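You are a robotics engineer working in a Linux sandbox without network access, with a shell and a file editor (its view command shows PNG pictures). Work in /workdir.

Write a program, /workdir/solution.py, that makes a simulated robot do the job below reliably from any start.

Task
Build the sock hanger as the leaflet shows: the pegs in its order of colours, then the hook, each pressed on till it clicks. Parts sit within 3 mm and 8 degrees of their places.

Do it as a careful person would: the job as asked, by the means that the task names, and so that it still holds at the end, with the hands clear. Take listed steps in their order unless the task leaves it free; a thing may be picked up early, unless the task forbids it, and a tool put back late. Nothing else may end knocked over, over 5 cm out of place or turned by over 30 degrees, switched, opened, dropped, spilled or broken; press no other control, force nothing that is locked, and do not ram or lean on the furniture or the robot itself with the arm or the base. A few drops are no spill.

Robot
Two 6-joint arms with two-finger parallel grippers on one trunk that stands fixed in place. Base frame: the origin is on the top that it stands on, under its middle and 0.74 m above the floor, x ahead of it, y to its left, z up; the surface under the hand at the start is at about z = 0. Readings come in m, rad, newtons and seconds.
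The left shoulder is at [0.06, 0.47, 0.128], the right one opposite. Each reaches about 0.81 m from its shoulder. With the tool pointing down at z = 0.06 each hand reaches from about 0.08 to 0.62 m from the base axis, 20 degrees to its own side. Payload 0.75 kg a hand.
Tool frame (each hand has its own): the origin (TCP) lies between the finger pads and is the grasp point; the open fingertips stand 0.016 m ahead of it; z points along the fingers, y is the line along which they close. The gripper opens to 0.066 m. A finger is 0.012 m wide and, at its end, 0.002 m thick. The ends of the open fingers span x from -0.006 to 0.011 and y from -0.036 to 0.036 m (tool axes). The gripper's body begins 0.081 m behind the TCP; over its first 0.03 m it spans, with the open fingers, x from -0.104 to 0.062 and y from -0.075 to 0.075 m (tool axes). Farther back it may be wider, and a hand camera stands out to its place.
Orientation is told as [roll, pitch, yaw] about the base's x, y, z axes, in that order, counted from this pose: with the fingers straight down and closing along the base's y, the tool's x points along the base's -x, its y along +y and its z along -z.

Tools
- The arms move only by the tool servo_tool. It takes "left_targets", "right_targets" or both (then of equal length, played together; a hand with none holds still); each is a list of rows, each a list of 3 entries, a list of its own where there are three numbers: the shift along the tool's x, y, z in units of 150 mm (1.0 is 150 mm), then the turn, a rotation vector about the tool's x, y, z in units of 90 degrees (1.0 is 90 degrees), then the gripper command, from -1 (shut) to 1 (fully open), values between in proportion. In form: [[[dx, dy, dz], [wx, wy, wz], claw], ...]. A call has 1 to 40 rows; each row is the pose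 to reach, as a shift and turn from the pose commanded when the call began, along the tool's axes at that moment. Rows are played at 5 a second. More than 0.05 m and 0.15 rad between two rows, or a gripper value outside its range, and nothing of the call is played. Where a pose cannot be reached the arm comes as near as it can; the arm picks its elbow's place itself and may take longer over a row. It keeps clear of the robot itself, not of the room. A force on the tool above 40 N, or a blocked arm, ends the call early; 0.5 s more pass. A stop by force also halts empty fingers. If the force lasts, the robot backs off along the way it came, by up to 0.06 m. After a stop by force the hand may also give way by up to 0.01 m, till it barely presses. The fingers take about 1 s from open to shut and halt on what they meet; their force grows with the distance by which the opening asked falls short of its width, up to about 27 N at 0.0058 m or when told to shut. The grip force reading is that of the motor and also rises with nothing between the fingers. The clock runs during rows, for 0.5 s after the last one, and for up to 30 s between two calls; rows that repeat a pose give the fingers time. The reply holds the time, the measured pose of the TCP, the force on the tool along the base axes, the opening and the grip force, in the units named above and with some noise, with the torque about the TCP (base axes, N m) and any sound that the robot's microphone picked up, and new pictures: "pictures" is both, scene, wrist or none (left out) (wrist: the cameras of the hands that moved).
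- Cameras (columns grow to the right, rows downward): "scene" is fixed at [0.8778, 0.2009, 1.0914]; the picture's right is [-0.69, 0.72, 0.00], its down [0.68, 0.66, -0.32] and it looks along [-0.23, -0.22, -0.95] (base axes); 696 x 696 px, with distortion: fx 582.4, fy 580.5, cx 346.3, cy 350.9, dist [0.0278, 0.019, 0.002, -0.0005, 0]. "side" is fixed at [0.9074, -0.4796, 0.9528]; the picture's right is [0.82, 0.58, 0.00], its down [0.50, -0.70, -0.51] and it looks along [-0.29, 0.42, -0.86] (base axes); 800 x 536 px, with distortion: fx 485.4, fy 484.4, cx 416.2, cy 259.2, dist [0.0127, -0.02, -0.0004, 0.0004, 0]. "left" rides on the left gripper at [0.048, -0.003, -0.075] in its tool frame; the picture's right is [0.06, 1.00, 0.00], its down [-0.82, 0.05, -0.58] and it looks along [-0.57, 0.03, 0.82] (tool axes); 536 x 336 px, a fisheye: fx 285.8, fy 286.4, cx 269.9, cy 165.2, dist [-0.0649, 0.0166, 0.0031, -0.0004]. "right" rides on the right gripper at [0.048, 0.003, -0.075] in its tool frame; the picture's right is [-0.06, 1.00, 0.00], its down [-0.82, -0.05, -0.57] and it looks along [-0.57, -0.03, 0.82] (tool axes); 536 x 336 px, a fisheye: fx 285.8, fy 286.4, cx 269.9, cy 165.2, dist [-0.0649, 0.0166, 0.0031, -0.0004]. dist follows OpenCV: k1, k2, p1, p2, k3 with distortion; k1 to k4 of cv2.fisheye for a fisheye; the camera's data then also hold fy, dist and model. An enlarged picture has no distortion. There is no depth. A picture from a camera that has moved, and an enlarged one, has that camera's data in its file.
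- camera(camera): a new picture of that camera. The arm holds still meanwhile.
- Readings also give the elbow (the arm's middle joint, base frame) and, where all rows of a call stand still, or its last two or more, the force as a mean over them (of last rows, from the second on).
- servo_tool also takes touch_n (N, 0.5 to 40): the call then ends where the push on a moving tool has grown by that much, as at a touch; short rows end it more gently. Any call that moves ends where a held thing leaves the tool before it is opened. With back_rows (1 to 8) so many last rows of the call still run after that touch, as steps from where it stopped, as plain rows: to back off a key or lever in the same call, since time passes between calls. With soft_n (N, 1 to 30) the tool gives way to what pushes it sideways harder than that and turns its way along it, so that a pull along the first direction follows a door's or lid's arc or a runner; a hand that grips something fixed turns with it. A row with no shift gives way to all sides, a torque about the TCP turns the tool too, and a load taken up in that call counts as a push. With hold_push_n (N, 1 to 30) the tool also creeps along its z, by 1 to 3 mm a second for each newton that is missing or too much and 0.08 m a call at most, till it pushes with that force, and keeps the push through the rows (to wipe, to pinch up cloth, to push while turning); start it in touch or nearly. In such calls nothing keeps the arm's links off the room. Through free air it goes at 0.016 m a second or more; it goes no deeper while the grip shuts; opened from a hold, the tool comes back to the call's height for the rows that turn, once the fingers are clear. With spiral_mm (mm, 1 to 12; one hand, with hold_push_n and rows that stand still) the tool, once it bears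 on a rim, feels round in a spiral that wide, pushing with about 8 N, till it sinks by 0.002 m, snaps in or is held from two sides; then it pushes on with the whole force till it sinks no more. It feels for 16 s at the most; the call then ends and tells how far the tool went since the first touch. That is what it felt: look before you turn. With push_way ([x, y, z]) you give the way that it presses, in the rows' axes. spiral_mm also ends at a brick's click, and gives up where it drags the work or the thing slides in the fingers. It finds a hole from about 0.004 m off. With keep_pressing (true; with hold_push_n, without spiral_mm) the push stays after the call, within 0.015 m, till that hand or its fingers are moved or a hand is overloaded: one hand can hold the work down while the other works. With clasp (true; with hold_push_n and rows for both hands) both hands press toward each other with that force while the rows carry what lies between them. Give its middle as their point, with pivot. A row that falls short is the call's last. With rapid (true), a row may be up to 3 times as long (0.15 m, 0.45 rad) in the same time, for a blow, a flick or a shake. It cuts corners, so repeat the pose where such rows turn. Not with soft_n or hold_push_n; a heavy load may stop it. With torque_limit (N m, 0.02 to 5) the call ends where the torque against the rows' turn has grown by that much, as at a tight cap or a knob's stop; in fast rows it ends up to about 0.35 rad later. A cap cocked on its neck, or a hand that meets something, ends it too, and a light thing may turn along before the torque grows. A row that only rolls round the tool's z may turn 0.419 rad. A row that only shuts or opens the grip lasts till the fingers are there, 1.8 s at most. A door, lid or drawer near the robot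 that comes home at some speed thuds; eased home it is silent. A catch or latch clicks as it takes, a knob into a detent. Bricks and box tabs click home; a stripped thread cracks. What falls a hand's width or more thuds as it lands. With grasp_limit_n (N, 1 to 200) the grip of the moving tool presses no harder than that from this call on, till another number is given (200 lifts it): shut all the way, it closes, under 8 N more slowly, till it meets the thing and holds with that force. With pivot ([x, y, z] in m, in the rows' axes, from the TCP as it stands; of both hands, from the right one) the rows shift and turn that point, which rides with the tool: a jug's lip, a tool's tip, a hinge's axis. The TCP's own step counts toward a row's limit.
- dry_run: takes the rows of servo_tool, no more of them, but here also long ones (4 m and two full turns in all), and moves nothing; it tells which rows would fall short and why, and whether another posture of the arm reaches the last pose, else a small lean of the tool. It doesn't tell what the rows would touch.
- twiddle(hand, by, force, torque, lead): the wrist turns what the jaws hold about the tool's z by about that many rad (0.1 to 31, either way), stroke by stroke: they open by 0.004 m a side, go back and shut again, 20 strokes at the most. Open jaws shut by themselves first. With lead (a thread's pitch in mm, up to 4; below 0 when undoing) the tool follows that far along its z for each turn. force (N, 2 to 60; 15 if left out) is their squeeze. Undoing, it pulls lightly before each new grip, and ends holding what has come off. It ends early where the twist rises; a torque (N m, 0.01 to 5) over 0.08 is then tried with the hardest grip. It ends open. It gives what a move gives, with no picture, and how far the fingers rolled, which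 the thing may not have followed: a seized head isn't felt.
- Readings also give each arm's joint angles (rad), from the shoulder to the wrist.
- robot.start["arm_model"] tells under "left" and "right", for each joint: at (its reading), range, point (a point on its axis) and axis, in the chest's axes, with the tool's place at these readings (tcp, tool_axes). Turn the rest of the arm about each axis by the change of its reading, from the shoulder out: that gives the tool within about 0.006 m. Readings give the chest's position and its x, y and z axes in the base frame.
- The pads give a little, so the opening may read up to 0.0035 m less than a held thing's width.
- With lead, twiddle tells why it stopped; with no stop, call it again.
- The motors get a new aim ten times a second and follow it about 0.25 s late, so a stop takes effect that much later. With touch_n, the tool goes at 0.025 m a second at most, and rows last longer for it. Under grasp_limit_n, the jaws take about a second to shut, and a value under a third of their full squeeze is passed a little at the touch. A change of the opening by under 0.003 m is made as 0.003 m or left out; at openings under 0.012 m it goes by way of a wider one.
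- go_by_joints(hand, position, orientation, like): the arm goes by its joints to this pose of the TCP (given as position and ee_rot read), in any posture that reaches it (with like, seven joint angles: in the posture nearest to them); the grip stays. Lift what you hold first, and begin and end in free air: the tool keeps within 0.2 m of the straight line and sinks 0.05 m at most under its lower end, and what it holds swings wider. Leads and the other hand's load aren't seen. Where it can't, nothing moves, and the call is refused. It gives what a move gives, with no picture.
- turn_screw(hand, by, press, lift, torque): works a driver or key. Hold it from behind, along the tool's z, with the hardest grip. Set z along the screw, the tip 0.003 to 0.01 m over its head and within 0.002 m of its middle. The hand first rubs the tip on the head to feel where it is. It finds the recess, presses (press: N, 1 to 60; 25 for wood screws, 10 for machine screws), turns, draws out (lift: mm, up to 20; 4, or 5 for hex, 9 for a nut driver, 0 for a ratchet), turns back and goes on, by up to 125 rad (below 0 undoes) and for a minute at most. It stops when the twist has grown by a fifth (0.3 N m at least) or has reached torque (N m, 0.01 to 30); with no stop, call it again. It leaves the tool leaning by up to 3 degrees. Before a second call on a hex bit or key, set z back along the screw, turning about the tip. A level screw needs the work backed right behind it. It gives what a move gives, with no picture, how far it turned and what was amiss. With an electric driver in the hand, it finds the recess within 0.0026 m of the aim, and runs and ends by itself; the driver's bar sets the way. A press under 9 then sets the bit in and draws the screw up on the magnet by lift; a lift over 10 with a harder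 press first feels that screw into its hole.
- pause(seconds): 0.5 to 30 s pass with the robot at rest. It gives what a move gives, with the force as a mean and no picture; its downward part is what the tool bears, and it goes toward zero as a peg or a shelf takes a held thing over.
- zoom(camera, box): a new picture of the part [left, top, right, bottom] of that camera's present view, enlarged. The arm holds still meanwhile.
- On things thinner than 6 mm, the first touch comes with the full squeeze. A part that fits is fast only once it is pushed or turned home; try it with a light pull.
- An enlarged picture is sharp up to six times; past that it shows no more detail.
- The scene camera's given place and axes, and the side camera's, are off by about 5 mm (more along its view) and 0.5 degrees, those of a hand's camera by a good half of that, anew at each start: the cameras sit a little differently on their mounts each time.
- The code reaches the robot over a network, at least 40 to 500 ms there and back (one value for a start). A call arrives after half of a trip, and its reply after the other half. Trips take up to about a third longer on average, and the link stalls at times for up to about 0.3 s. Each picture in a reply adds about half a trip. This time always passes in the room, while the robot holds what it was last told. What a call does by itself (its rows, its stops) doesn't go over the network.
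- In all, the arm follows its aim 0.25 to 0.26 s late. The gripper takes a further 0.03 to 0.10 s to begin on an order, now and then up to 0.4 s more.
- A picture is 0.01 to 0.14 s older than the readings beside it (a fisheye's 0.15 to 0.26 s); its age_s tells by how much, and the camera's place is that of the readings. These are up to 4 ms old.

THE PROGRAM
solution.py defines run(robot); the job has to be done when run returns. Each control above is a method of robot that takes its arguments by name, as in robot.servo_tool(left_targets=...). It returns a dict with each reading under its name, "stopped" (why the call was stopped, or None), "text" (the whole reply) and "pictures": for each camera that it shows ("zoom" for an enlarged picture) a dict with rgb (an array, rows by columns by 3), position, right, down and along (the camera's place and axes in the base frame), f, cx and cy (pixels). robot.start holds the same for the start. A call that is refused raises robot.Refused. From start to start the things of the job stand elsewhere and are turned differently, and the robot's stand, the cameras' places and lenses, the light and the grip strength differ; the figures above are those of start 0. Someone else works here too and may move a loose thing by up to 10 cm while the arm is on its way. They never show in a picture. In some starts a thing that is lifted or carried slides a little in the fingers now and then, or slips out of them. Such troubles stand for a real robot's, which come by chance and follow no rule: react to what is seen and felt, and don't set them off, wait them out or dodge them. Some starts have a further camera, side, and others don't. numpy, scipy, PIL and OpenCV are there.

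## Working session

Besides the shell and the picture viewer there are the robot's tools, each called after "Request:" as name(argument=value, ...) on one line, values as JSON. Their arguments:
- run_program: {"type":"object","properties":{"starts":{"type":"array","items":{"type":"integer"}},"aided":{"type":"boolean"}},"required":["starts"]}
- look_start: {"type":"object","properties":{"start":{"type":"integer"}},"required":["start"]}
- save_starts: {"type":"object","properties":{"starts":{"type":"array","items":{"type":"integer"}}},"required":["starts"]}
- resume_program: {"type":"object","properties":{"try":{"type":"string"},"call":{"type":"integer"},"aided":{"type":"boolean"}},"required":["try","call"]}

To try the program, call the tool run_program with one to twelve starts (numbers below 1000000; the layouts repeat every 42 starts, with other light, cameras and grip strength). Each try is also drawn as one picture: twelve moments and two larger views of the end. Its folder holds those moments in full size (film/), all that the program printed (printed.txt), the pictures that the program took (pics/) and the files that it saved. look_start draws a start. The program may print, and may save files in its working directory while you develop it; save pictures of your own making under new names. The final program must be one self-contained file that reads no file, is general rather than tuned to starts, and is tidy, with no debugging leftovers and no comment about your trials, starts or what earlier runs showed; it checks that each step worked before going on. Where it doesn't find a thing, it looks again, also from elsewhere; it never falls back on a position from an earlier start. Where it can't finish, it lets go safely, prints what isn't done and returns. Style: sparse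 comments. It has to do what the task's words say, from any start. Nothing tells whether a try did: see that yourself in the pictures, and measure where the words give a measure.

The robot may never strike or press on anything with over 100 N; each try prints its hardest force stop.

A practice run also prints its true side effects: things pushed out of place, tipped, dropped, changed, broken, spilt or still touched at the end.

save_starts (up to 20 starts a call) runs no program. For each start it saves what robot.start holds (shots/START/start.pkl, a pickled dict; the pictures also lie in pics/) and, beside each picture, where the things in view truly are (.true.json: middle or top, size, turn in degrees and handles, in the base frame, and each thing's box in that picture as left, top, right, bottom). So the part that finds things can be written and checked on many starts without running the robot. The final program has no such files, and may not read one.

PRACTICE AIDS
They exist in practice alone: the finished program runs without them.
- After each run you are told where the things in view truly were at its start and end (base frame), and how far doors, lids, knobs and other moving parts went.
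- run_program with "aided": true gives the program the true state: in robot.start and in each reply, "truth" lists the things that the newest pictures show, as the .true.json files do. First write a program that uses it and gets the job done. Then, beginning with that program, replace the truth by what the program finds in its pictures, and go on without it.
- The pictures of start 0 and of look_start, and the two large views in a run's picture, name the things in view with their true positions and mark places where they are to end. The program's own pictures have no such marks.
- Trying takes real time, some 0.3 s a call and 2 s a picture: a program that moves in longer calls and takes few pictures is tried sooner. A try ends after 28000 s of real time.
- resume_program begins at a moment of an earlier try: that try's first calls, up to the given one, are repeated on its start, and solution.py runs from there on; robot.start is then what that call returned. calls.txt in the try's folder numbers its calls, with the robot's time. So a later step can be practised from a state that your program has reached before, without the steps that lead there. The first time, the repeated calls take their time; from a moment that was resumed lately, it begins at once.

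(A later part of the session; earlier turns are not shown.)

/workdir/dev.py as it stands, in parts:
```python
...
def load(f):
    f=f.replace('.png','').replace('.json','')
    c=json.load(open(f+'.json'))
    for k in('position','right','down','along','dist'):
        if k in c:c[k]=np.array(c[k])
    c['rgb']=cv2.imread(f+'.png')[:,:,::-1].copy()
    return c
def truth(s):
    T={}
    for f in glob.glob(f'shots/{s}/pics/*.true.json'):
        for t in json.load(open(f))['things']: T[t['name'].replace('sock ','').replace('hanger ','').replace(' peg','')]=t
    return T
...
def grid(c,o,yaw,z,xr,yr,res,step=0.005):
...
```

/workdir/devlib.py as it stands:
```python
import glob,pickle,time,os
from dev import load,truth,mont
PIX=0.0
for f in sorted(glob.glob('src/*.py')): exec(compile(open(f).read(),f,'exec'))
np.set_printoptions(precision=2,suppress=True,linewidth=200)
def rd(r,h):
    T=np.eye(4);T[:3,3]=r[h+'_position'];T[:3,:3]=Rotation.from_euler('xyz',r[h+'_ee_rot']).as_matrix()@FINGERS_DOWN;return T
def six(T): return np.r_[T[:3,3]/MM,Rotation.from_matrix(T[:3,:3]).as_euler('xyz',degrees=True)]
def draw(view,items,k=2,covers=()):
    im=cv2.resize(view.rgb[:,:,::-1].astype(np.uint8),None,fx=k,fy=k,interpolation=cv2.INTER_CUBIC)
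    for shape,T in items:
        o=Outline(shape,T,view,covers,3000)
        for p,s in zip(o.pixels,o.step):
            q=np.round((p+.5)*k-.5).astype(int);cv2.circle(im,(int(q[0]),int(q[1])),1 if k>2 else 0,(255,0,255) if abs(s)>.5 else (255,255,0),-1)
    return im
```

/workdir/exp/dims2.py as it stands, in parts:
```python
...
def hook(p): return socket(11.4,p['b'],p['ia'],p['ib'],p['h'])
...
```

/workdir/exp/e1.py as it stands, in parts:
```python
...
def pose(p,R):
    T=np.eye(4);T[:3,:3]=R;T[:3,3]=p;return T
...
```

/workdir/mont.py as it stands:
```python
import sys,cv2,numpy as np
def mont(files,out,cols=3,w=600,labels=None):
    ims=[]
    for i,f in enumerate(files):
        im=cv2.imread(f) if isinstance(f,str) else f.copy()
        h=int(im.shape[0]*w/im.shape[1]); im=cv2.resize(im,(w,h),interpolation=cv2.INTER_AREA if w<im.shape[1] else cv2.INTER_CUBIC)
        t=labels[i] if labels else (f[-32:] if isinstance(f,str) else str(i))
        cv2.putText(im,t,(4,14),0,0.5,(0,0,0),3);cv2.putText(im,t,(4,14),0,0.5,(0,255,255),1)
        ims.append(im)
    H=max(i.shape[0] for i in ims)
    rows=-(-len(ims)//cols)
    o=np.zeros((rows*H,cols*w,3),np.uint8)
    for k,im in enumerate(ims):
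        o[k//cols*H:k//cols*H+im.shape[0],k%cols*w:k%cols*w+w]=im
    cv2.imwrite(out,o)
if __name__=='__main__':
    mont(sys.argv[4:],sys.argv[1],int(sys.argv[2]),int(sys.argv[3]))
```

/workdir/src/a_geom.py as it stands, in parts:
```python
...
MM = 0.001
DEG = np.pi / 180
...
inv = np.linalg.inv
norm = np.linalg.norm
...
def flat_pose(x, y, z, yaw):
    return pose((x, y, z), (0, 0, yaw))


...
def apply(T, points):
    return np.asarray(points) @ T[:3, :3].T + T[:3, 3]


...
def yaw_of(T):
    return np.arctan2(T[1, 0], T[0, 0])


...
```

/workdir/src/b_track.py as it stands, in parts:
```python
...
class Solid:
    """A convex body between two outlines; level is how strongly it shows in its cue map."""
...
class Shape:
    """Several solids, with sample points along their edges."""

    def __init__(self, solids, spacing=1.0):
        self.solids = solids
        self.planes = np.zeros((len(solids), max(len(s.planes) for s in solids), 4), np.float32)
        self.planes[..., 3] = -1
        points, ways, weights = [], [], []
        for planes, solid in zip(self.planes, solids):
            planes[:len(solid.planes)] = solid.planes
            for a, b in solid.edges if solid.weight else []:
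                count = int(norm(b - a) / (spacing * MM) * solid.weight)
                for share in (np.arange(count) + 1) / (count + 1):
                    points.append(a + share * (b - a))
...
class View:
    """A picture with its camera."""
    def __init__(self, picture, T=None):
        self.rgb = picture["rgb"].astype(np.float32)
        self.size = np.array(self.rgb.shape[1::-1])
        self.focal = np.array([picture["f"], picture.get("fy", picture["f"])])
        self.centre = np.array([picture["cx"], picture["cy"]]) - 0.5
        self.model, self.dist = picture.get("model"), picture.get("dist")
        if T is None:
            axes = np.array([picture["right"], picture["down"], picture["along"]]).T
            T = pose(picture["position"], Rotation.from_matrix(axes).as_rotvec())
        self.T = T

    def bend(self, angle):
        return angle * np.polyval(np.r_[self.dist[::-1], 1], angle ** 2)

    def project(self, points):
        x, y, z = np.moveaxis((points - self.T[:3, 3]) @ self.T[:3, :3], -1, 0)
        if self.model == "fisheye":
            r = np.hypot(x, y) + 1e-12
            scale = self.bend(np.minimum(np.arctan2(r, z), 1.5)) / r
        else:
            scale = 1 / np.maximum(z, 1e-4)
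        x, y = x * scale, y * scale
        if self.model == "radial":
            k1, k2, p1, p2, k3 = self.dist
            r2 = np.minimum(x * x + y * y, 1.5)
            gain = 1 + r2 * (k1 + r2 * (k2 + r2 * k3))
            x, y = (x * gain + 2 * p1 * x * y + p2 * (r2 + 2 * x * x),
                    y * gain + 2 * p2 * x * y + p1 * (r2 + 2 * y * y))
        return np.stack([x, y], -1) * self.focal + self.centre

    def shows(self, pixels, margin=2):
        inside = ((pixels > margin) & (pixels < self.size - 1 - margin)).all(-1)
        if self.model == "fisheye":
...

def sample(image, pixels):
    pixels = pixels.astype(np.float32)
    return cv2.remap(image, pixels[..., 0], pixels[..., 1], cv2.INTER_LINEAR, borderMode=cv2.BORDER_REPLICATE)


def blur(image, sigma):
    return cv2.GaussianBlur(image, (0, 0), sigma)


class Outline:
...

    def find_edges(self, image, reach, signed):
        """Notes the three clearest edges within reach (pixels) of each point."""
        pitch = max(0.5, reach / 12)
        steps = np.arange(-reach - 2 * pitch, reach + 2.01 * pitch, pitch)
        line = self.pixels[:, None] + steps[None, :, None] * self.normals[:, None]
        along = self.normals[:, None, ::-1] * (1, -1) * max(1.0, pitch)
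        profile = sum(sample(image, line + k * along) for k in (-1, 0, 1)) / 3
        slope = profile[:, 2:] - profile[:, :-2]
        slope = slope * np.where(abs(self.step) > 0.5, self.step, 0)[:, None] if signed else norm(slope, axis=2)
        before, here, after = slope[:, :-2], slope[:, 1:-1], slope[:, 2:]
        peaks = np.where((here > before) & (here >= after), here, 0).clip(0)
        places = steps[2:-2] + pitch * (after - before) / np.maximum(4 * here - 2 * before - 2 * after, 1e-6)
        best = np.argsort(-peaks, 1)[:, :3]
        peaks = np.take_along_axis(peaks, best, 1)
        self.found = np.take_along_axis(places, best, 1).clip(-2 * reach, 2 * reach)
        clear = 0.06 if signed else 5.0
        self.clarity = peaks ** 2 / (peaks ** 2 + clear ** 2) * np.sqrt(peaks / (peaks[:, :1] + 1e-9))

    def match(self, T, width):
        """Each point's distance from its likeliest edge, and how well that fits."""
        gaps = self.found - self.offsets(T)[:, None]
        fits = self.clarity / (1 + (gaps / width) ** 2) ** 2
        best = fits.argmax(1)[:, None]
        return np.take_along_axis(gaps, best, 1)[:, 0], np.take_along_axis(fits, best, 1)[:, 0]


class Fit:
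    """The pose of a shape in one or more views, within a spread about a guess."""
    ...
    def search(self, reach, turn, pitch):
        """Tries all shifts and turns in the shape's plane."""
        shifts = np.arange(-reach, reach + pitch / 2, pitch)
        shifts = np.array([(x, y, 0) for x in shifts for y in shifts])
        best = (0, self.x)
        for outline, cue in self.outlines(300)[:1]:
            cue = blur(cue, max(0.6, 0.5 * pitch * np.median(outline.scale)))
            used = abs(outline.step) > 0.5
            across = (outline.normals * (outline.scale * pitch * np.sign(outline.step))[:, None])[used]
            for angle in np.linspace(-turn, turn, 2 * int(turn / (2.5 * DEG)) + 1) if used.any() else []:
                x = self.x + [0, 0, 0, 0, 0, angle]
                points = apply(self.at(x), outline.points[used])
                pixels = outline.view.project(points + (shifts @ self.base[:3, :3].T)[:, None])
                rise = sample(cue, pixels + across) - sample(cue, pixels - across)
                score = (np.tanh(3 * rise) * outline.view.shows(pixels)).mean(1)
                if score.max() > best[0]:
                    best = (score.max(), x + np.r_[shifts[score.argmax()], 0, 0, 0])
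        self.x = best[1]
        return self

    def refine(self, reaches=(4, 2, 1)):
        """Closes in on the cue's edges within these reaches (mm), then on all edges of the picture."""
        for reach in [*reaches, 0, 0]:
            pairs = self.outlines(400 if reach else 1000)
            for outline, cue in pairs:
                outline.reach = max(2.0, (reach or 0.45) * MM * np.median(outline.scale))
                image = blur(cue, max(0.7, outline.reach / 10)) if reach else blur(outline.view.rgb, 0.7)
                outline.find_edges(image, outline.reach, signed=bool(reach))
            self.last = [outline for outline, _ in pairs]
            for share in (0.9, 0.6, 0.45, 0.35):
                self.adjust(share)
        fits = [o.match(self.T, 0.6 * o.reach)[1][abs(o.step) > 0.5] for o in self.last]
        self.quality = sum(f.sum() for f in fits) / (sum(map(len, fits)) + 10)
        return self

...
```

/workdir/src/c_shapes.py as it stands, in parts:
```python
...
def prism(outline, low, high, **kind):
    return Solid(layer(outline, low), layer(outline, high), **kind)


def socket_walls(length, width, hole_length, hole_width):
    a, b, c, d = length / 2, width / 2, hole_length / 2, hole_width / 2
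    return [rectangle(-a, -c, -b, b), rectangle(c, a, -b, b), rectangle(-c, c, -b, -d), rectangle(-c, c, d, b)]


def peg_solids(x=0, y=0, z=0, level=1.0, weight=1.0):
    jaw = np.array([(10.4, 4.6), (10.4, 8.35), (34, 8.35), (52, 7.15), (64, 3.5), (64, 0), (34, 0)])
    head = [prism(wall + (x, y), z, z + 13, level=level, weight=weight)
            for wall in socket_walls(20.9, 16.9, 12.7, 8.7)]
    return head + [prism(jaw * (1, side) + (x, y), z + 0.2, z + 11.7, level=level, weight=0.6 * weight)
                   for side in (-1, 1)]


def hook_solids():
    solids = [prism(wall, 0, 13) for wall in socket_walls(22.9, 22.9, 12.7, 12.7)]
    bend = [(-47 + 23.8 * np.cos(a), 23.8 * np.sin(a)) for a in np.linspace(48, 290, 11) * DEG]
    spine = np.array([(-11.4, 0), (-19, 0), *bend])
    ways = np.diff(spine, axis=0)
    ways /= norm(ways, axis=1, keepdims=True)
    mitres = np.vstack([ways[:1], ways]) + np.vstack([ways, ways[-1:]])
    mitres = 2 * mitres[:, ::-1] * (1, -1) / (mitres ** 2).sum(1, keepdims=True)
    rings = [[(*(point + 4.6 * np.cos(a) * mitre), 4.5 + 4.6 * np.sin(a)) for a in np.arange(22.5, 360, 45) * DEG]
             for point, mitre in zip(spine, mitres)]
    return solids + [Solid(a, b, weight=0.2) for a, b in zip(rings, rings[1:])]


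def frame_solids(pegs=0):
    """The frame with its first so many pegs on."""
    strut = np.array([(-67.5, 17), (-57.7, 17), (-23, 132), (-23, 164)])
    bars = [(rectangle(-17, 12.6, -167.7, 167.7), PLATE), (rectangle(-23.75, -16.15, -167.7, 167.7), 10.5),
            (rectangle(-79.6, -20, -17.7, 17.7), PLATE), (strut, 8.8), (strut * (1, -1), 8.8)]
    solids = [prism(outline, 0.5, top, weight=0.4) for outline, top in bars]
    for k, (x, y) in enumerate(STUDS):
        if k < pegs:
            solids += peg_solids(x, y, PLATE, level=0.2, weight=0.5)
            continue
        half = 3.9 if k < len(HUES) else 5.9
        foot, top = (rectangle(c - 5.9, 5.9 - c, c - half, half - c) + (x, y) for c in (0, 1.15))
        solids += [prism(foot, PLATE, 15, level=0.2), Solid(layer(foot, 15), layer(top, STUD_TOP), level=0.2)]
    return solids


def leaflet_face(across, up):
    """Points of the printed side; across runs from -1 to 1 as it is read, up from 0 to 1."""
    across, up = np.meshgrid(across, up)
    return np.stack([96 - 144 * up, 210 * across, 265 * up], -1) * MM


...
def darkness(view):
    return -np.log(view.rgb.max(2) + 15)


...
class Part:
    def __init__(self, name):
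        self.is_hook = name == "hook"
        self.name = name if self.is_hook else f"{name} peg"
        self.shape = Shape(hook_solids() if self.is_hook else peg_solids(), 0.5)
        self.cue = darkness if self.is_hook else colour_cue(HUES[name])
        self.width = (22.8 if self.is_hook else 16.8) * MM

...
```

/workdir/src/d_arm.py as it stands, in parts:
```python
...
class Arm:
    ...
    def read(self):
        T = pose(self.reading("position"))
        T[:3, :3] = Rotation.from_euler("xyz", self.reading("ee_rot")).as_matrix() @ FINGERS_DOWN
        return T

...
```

View /workdir/v/lf.png

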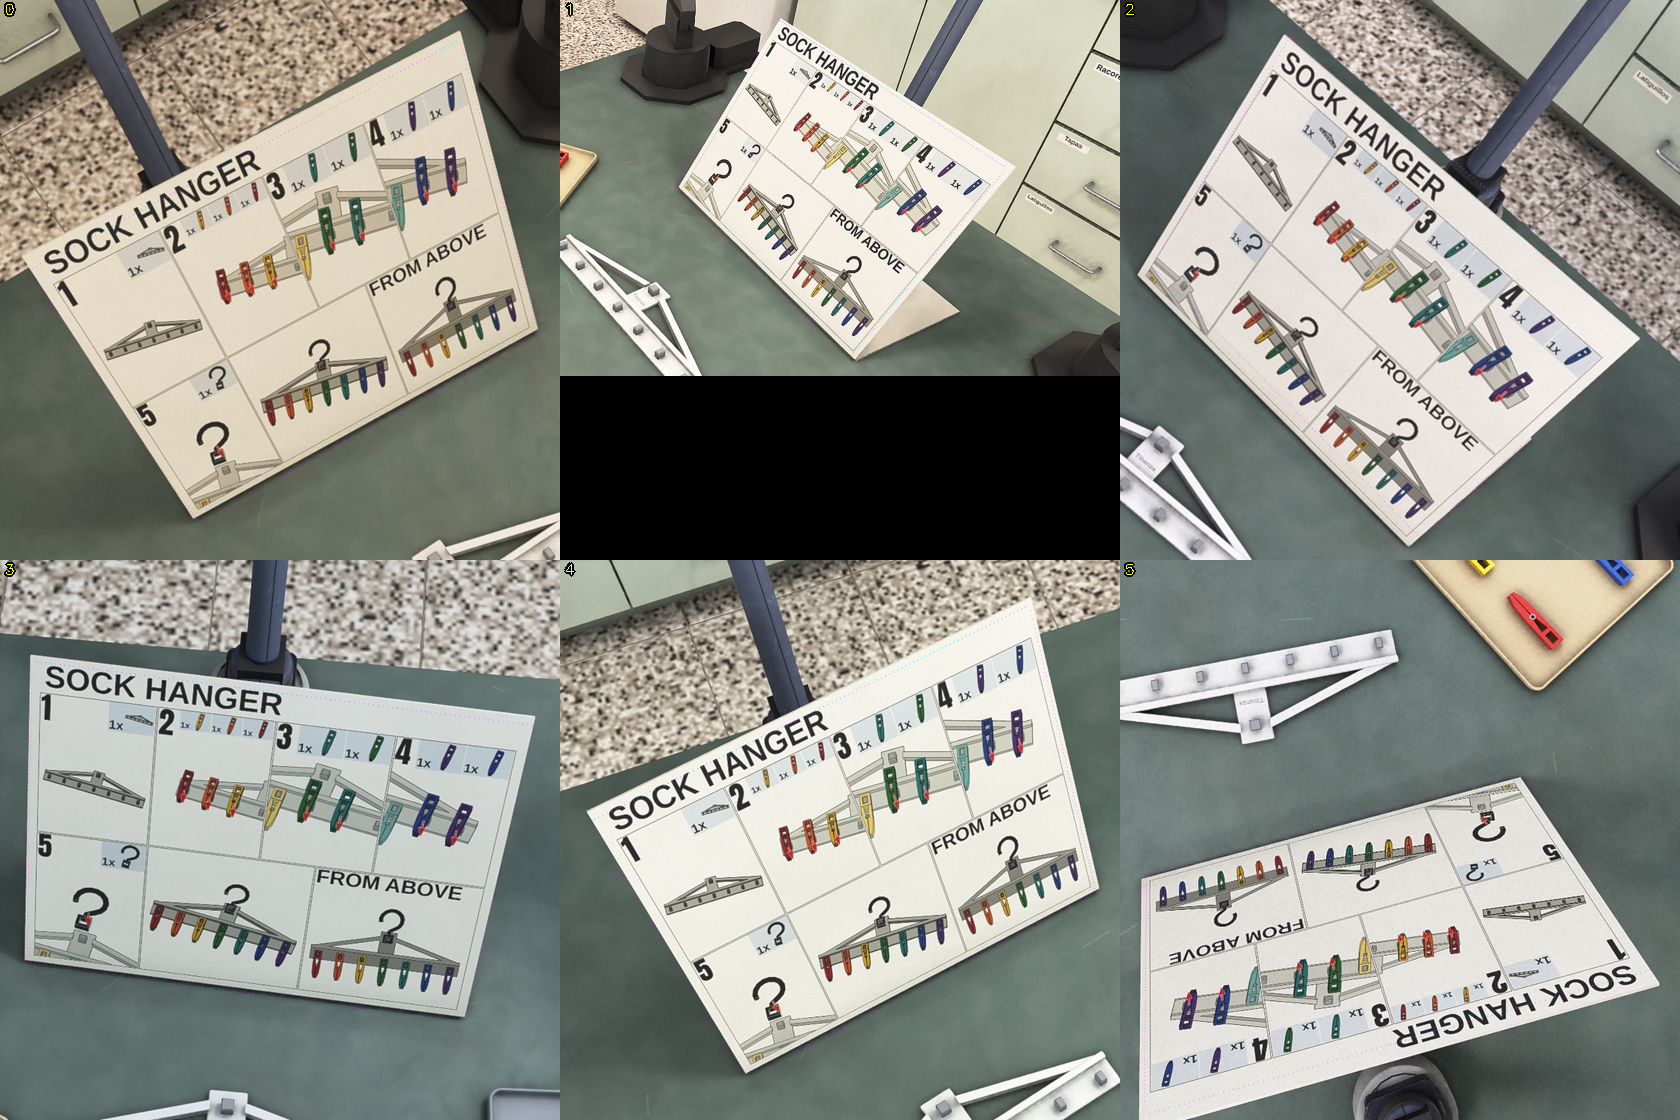

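```bash
cd /workdir && cat > exp/lf2.py <<'E'
from devlib import *
def shape(L,W=210):
    a=np.arctan2(144,265);f=np.array([(96,-W,0),(96,W,0),(96-L*np.sin(a),W,L*np.cos(a)),(96-L*np.sin(a),-W,L*np.cos(a))]);return Shape([Solid(f,f-(1,0,0))],3),f*MM
for s in(2,8,11,13,34):
    fs=sorted(f for f in glob.glob(f'runs/009_start{s}/pics/*_zoom.png'))
    T=truth(s);tp=lambda t,z,dx:flat_pose(*t['centre'][:2],z,(t['yaw']-90)*DEG)@pose((dx,0,0))
    for f in (fs[0],fs[5]):
        v=View(load(f));L0=tp(T['leaflet'],0,0);o=[]
        for L in range(298,320,2):
            sh,c=shape(L);F=Fit(sh,L0,[v],whiteness,(20,20,20,2,3,3)).refine((20,12,6,3))
            r=np.concatenate([abs(x.match(F.T,1)[0]).clip(0,1) for x in F.last]).mean();o.append((r,L,F.quality,apply(inv(L0)@F.T,c)*1000))
        b=min(o,key=lambda x:x[0]);print(s,'%.2f %d %.2f'%b[:3],b[3][:2].mean(0),b[3][2:].mean(0),b[3][2:].mean(0)-b[3][:2].mean(0))
E
./py exp/lf2.py; python3 - <<'E'
import sys;sys.path.insert(0,'/workdir')
from mont import mont
mont([f'/workdir/runs/009_start{s}/pics/{n}_zoom.png' for s,n in[(2,'006'),(34,'006'),(11,'012'),(2,'008'),(11,'008'),(11,'007')]],'/workdir/v/a.png',3,500)
E
```

```text
2 0.31 300 0.91 [96.41 -1.73 13.01] [-53.48   2.38 272.85] [-149.89    4.11  259.84]
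2 0.29 302 0.86 [91.86  5.18  2.15] [-57.14   3.26 264.83] [-149.     -1.92  262.68]
8 0.34 300 0.83 [116.16  -0.14   2.9 ] [-37.52  -2.95 260.54] [-153.68   -2.81  257.63]
8 0.25 302 0.89 [96.85  3.95  3.39] [-53.7    3.16 265.19] [-150.55   -0.79  261.8 ]
11 0.33 302 0.88 [94.42 -1.41  4.01] [-54.92  -2.07 266.5 ] [-149.34   -0.66  262.49]
11 0.27 300 0.84 [109.56  10.15   4.79] [-42.51   7.69 263.37] [-152.07   -2.46  258.59]
13 0.31 300 0.91 [99.06  0.95 12.58] [-51.25   1.97 272.21] [-150.31    1.03  259.63]
13 0.34 302 0.83 [99.05 -5.84  4.34] [-52.89  -4.43 265.34] [-151.93    1.41  260.99]
34 0.27 302 0.97 [92.62  4.84  9.23] [-57.82   5.22 271.09] [-150.44    0.38  261.86]
34 0.25 302 0.88 [94.32  2.14 13.58] [-54.38   0.67 276.44] [-148.7    -1.47  262.85]
```

View /workdir/v/a.png

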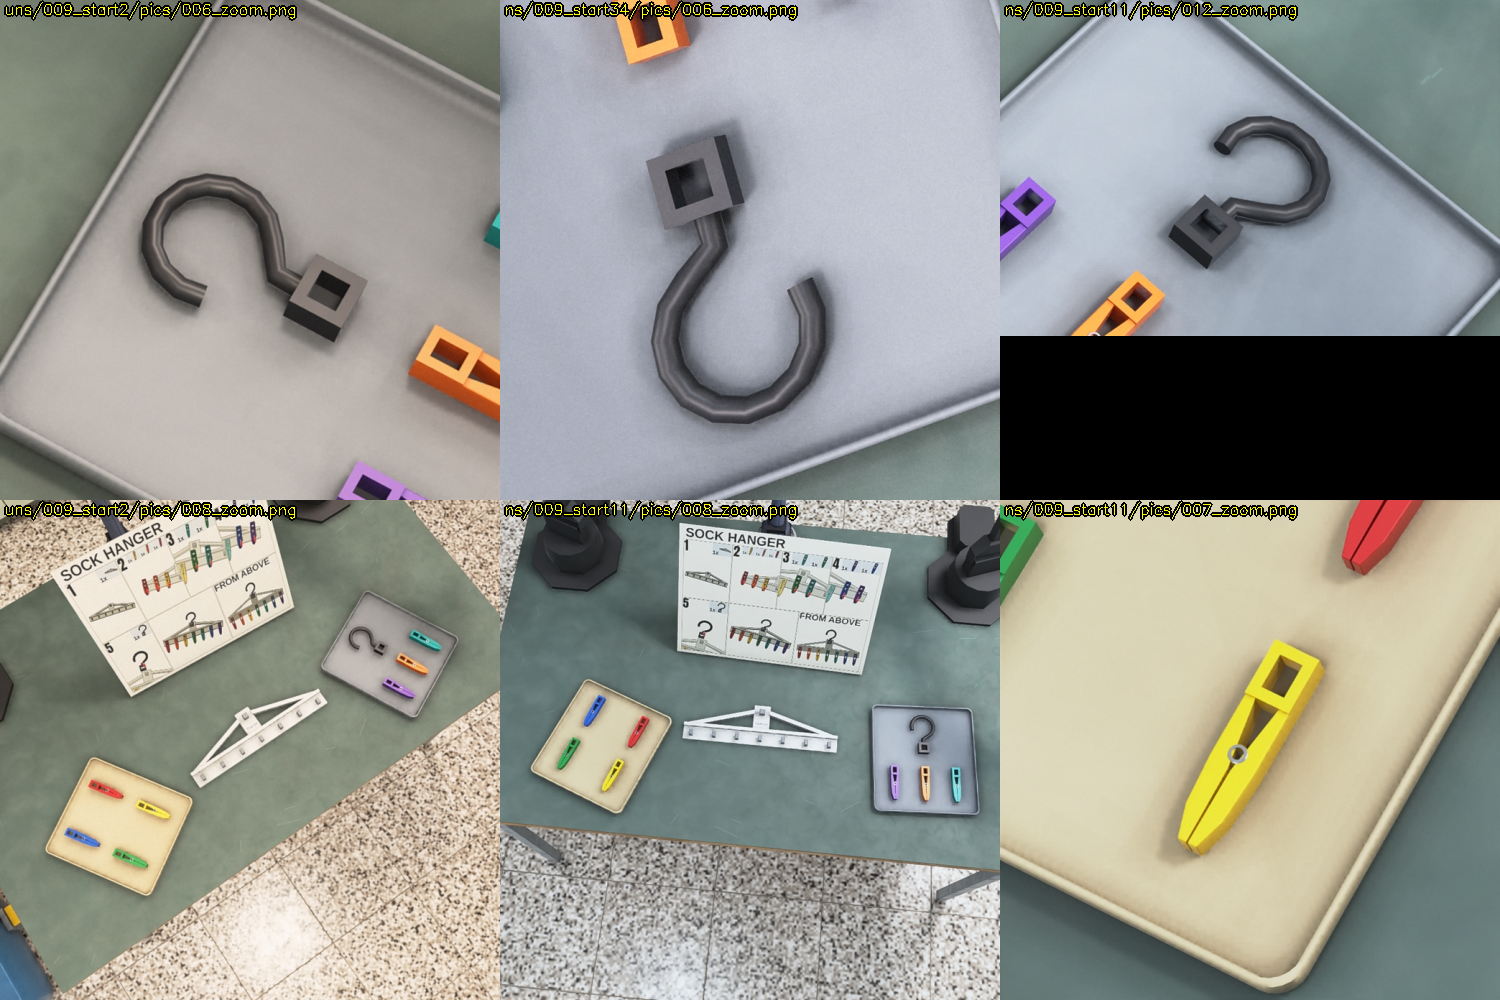

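```bash
cd /workdir && cat > exp/hk.py <<'E'
from devlib import *
from scipy.optimize import minimize
def hs(p,n=11):
    a,c,R,t0,t1,r,z=p
    solids = [prism(wall, 0, 13) for wall in socket_walls(22.9, 22.9, 12.7, 12.7)]
    bend = [(-c + R * np.cos(a), R * np.sin(a)) for a in np.linspace(t0, t1, n) * DEG]
    spine = np.array([(-11.4, 0), (-a, 0), *bend])
    return solids,spine
V=[]
sock=Shape(hs([1]*7)[0],.5)
for s in(2,8,11,13,34):
    fs=sorted(f for f in glob.glob(f'runs/009_start{s}/pics/*_zoom.png'))
    T=truth(s);tp=lambda t,z,dx:flat_pose(*t['centre'][:2],z,(t['yaw']-90)*DEG)@pose((dx,0,0))
    for f in (fs[2],fs[7]):
        v=View(load(f));F=Fit(sock,tp(T['hook'],.004,.034),[v],darkness,(20,20,.1,.1,.1,.5)).search(.024,0,.001).refine((2,1))
        if F.quality<.6:continue
        d=darkness(v);lo,hi=np.percentile(d,50),np.percentile(d,97);g=v.rgb.max(2)
        m=(g<.62*np.median(g))&(v.rgb.max(2)-v.rgb.min(2)<25)
        cs=max(cv2.findContours(np.uint8(m),cv2.RETR_EXTERNAL,cv2.CHAIN_APPROX_NONE)[0],key=len)[::3,0].astype(float)
        rays=np.c_[(cs-v.centre)/v.focal,np.ones(len(cs))];rays/=norm(rays,axis=1,keepdims=True)
        C=inv(F.T)@v.T;rays=rays@C[:3,:3].T;o=C[:3,3]/MM
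        P=o+rays*((5-o[2])/rays[:,2:]);k=P[:,0]<-21
        V.append((o,rays[k]));print(s,F.quality,k.sum())
print(T['hook'])
def res(p,n):
    sp=hs(p,n)[1];Q=np.vstack([np.linspace(a,b,25) for a,b in zip(sp,sp[1:])]);Q=np.c_[Q,np.full(len(Q),p[6])]
    return np.concatenate([np.sqrt(np.maximum((norm(Q-o,axis=1)**2)[None]-(r@(Q-o).T)**2,0)).min(1)-p[5] for o,r in V])
from scipy.optimize import least_squares
for n in(9,10,11,12,13,14):
    r=least_squares(res,[19,47,23.8,48,280,4.3,4.5],args=(n,),loss='cauchy',f_scale=.2,diff_step=1e-3);print(n,r.x,r.cost)
E
./py exp/hk.py
```

```text
2 0.7458242689189127 400
8 0.684994542676282 150
11 0.765480056311221 487
13 0.8524913327093611 262
34 0.668180629791405 122
{'name': 'hanger hook', 'centre': [0.397, 0.323, 0.01], 'size': [0.061, 0.092, 0.015], 'yaw': 90.0, 'tilt': 0, 'foot_top_z': [0.002, 0.017], 'box': [426, 81, 468, 147]}
9 [ -32.92  357.59  -15.83   26.51  335.81   94.33 -233.05] 246.32775430886204
10 [ 135.79  377.23  152.04   -4.89  331.88   34.73 -128.5 ] 222.79990915071537
11 [  78.33  388.01  156.23    0.47  332.67   43.66 -121.44] 222.76897520491832
12 [ 101.07  166.08   79.12 -191.96  265.3     8.71  -47.86] 192.79026729439218
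13 [-76.2   96.42  54.85 -22.04 294.48  10.6  -44.35] 189.9254672959766
14 [ 16.89 484.38 334.83  -5.09 374.79   6.79 -68.09] 175.1026141535344
```

```bash
cd /workdir && cat > exp/hk2.py <<'E'
from devlib import *
from dev import grid
ims=[];hook=Part('hook')
for s in(2,13,34):
    fs=sorted(f for f in glob.glob(f'runs/009_start{s}/pics/*_zoom.png'))
    T=truth(s);tp=lambda t,z,dx:flat_pose(*t['centre'][:2],z,(t['yaw']-90)*DEG)@pose((dx,0,0))
    c=load(fs[2]);v=View(c);F=Fit(hook.shape,tp(T['hook'],.004,.034),[v],darkness,(20,20,.1,.1,.1,.5)).search(.024,0,.001).refine((2,1))
    F=Fit(Shape(hook_solids()[:4],.5),F.T,[v],darkness,(20,20,.1,.1,.1,3)).refine((2,1))
    print(F.quality,yaw_of(F.T)/DEG,T['hook']['yaw'])
    ims+=[grid(c,F.T[:3,3],yaw_of(F.T)/DEG,.004+.0045,(-.09,.02),(-.04,.04),.00016),draw(v,[(hook.shape,F.T)],3)[300:1820]]
mont(ims,'v/a.png',2,690)
E
./py exp/hk2.py
```

```text
0.7974905201788628 24.211322040135983 115.0
0.41554431147586574 5.278703757071925 96.0
0.5410303941804774 -0.3067915515588883 90.0
```

View /workdir/v/a.png

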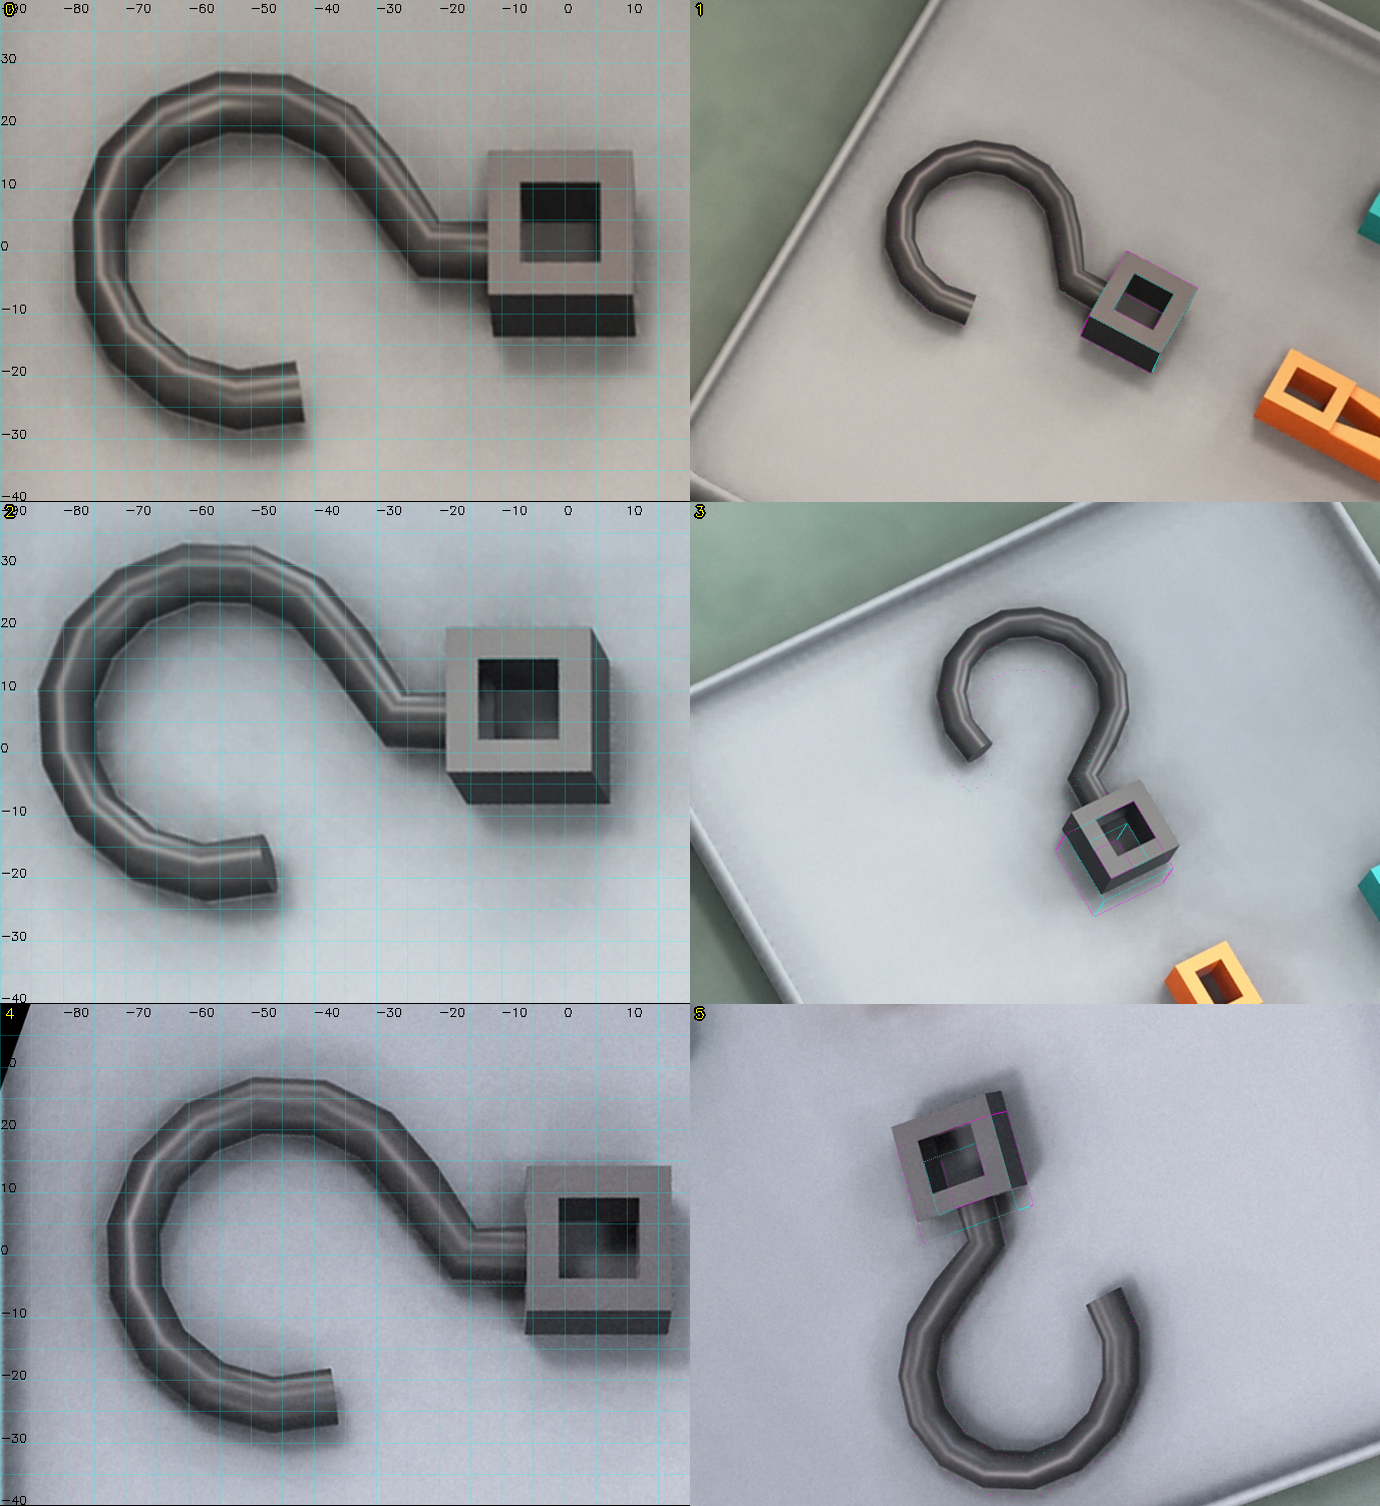

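```bash
cd /workdir && cat > exp/hk3.py <<'E'
from devlib import *
src=open('src/c_shapes.py').read();a=src.index('def hook_solids');b=src.index('def frame_solids')
body=src[a:b].replace('hook_solids()','hs(A,C,R,r,Z)').replace('-47','-C').replace('23.8','R').replace('-19','-A').replace('48, 290','50, 290').replace('4.6','r').replace('4.5','Z').replace('weight=0.2','weight=0.6')
exec(body)
p=np.array([22,51.4,24,4.6,4.5]);V=[]
for s in(2,8,11,13,34):
    fs=sorted(f for f in glob.glob(f'runs/009_start{s}/pics/*_zoom.png'))
    T=truth(s);tp=lambda t,z,dx:flat_pose(*t['centre'][:2],z,(t['yaw']-90)*DEG)@pose((dx,0,0))
    for f in (fs[2],fs[7]):
        v=View(load(f));F=Fit(Shape(hs(*p),.5),tp(T['hook'],.004,.034),[v],darkness,(20,20,.1,.1,.1,3)).search(.024,0,.002).refine();V.append((v,F.T));print('%.2f'%F.quality,end=' ')
def cost(p):
    sh=Shape(hs(*p),.5);c=0
    for v,T in V:
        F=Fit(sh,T,[v],darkness,(20,20,.1,.1,.1,3)).refine((1,));o=F.last[0];c+=(abs(o.match(F.T,1)[0])/o.scale/MM).clip(0,.5).mean()
    return c/len(V)
best=cost(p)
for st in(.4,.15):
  for i in range(5):
    for d in(-st,st):
        while True:
            q=p.copy();q[i]+=d;c=cost(q)
            if c>=best:break
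            p,best=q,c
  print(p,best)
E
./py exp/hk3.py
```

```text
0.35 0.49 0.31 0.40 0.34 0.48 0.34 0.54 0.46 0.53 [20.8 51.  24.   4.2  4.1] 0.18957748465031246
[20.95 50.55 24.    4.2   4.1 ] 0.17801065785812523
```

```bash
cd /workdir && python3 - <<'E'
s=open('src/c_shapes.py').read()
s=s.replace('(-47 + 23.8 * np.cos(a), 23.8 * np.sin(a)) for a in np.linspace(48, 290, 11)','(-50.6 + 24 * np.cos(a), 24 * np.sin(a)) for a in np.linspace(50, 290, 11)').replace('(-19, 0)','(-21, 0)').replace('4.6 * np.cos(a) * mitre), 4.5 + 4.6','4.4 * np.cos(a) * mitre), 4.3 + 4.4').replace('Solid(a, b, weight=0.2)','Solid(a, b, weight=0.5)')
s=s.replace('[96 - 144 * up, 210 * across, 265 * up]','[96.5 - 150 * up, 210 * across, 4 + 260 * up]')
open('src/c_shapes.py','w').write(s)
E
cat > exp/hk2.py <<'E'
from devlib import *
ims=[];hook=Part('hook')
for s in(2,8,11,13,34):
  fs=sorted(f for f in glob.glob(f'runs/009_start{s}/pics/*_zoom.png'))
  T=truth(s);tp=lambda t,z,dx:flat_pose(*t['centre'][:2],z,(t['yaw']-90)*DEG)@pose((dx,0,0))
  for f in(fs[2],fs[7]):
    v=View(load(f));F=Fit(hook.shape,tp(T['hook'],.004,.034),[v],hook.cue,(20,20,.1,.1,.1,3)).search(.024,0,.002).refine()
    print('%.2f'%F.quality,end=' ')
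    im=draw(v,[(hook.shape,F.T)],3);c=(v.project(apply(F.T,hook.shape.middle))*3).astype(int);r=int(F.last[0].scale.mean()*.055*3)
    ims+=[im[max(0,c[1]-r):c[1]+r,max(0,c[0]-r):c[0]+r]]
mont(ims[:4],'v/a.png',2,640)
E
./py exp/hk2.py
```

```text
0.33 0.69 0.46 0.39 0.29 0.55 0.35 0.70 0.56 0.54 
```

View /workdir/v/a.png

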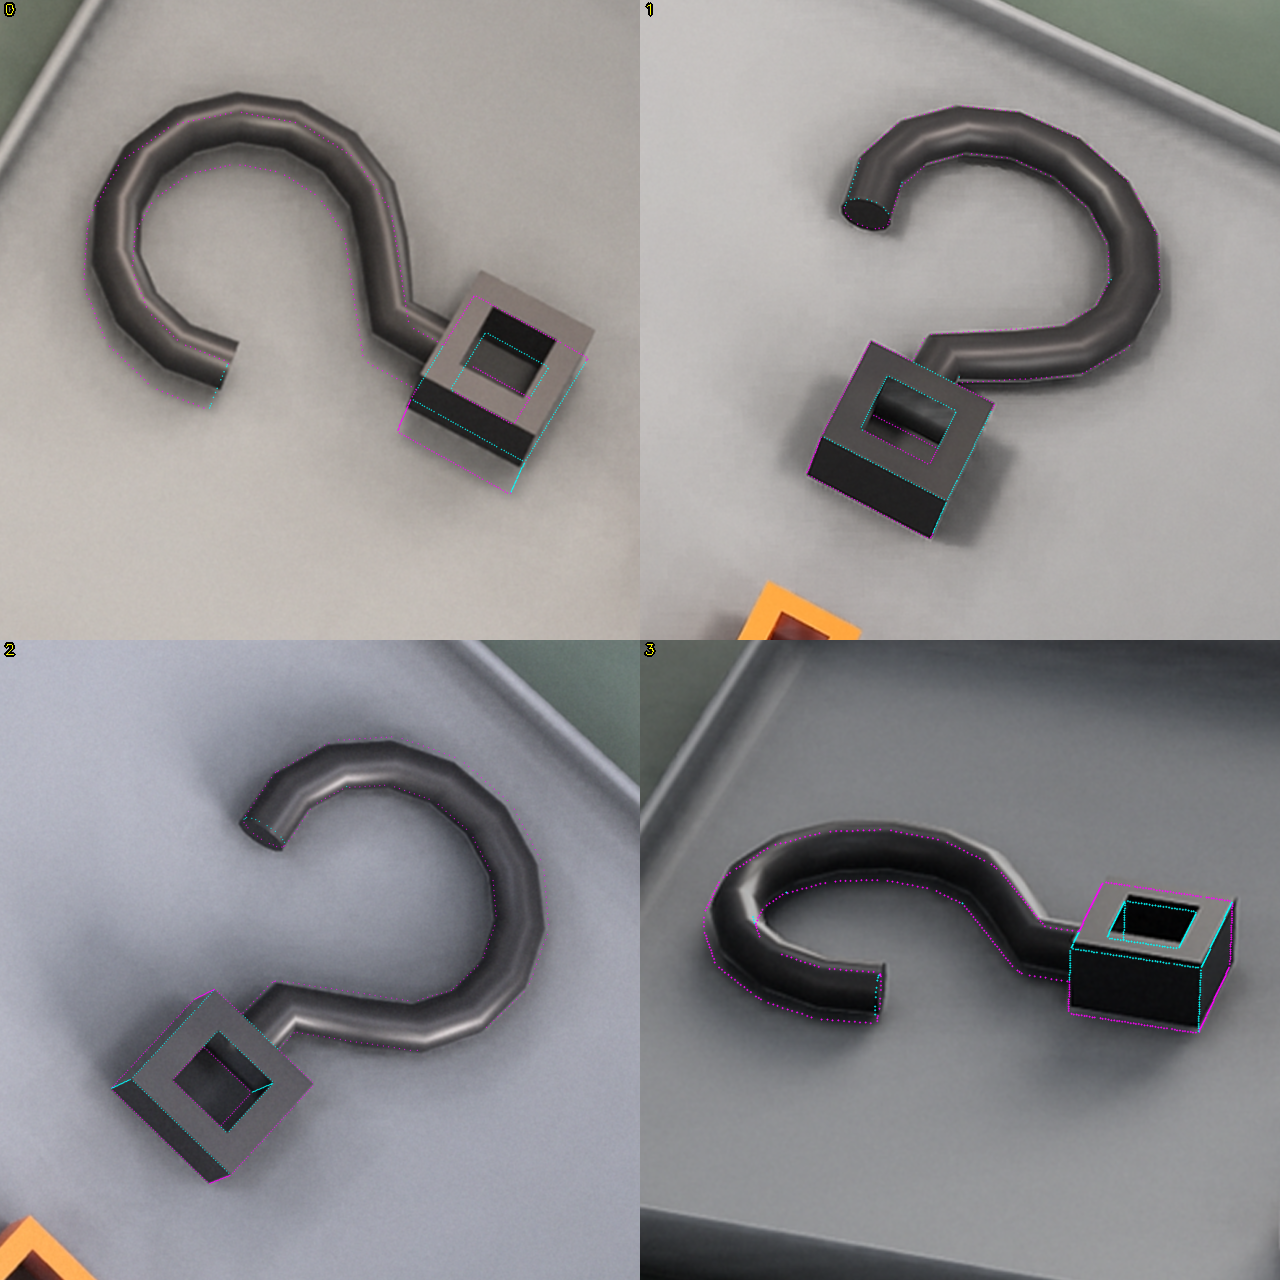

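```bash
cd /workdir && python3 - <<'E'
s=open('src/b_track.py').read()
s=s.replace('''    """Several solids, with sample points along their edges."""

    def __init__(self, solids, spacing=1.0):
        self.solids = solids
''','''    """Several solids, with sample points along their edges. A glossy shape's edges may show either way."""

    def __init__(self, solids, spacing=1.0, glossy=False):
        self.solids, self.glossy = solids, glossy
''')
s=s.replace('''        self.model, self.dist = picture.get("model"), picture.get("dist")
''','''        self.fisheye = np.r_[picture["dist"][::-1], 1] if picture.get("model") == "fisheye" else None
''')
a=s.index('    def bend(self');b=s.index('def sample(')
s=s[:a]+'''    def project(self, points):
        x, y, z = np.moveaxis((points - self.T[:3, 3]) @ self.T[:3, :3], -1, 0)
        if self.fisheye is None:
            scale = 1 / np.maximum(z, 1e-4)
        else:
            r = np.hypot(x, y) + 1e-12
            angle = np.minimum(np.arctan2(r, z), 1.5)
            scale = angle * np.polyval(self.fisheye, angle ** 2) / r
        return np.stack([x * scale, y * scale], -1) * self.focal + self.centre

    def shows(self, pixels, margin=2):
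        inside = ((pixels > margin) & (pixels < self.size - 1 - margin)).all(-1)
        if self.fisheye is not None:
            inside &= norm((pixels - self.centre) / self.focal, axis=-1) < 0.95
        return inside


'''+s[b:]
s=s.replace('''            cue = blur(cue, max(0.6, 0.5 * pitch * np.median(outline.scale)))
            used = abs(outline.step) > 0.5
            across = (outline.normals * (outline.scale * pitch * np.sign(outline.step))[:, None])[used]
''','''            cue = blur(cue, max(0.6, 0.35 * pitch * np.median(outline.scale)))
            used = (abs(outline.step) > 0.5) | self.shape.glossy
            across = (outline.normals * np.copysign(0.7 * pitch * outline.scale, outline.step)[:, None])[used]
''').replace('''                score = (np.tanh(3 * rise) * outline.view.shows(pixels)).mean(1)
''','''                rise = abs(rise) if self.shape.glossy else rise
                score = (np.tanh(4 * rise) * outline.view.shows(pixels)).mean(1)
''').replace('''                image = blur(cue, max(0.7, outline.reach / 10)) if reach else blur(outline.view.rgb, 0.7)
                outline.find_edges(image, outline.reach, signed=bool(reach))
''','''                image = cue if reach and not self.shape.glossy else outline.view.rgb
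                outline.find_edges(blur(image, max(0.7, outline.reach / 10)), outline.reach)
''').replace('''    def find_edges(self, image, reach, signed):
        """Notes the three clearest edges within reach (pixels) of each point."""
''','''    def find_edges(self, image, reach):
        """Notes the three clearest edges within reach (pixels) of each point, in a cue map or a picture."""
        signed = image.ndim == 2
''')
open('src/b_track.py','w').write(s)
s=open('src/c_shapes.py').read()
s=s.replace('''        self.is_hook = name == "hook"
''','''        self.colour, self.is_hook = name, name == "hook"
''').replace("else peg_solids(), 0.5)","else peg_solids(), 0.5, glossy=self.is_hook)")
open('src/c_shapes.py','w').write(s)
E
sed -i 's/search(.024,0,.002).refine()/search(.024,0,.001).refine((1.5,1))/' exp/hk2.py; ./py exp/hk2.py; sed -i 's/hs(\*p),.5)/hs(*p),.5,True)/g; s/search(.024,0,.002).refine()/search(.024,0,.001).refine((1.5,1))/; s/^body=.*/body=src[a:b].replace("hook_solids()","hs(A,C,R,r,Z)").replace("-50.6","-C").replace("24 *","R *").replace("-21","-A").replace("4.4","r").replace("4.3","Z")/; s/22,51.4,24,4.6,4.5/21,50.6,24,4.4,4.3/' exp/hk3.py; echo; ./py exp/hk3.py
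```

```text
0.62 0.69 0.46 0.59 0.55 0.55 0.71 0.70 0.56 0.55 
0.62 0.69 0.46 0.59 0.55 0.55 0.71 0.70 0.56 0.55 [20.2 50.2 24.   4.4  4.7] 0.12348631466062125
[20.2  50.2  24.    4.25  4.7 ] 0.12152537441613345
```

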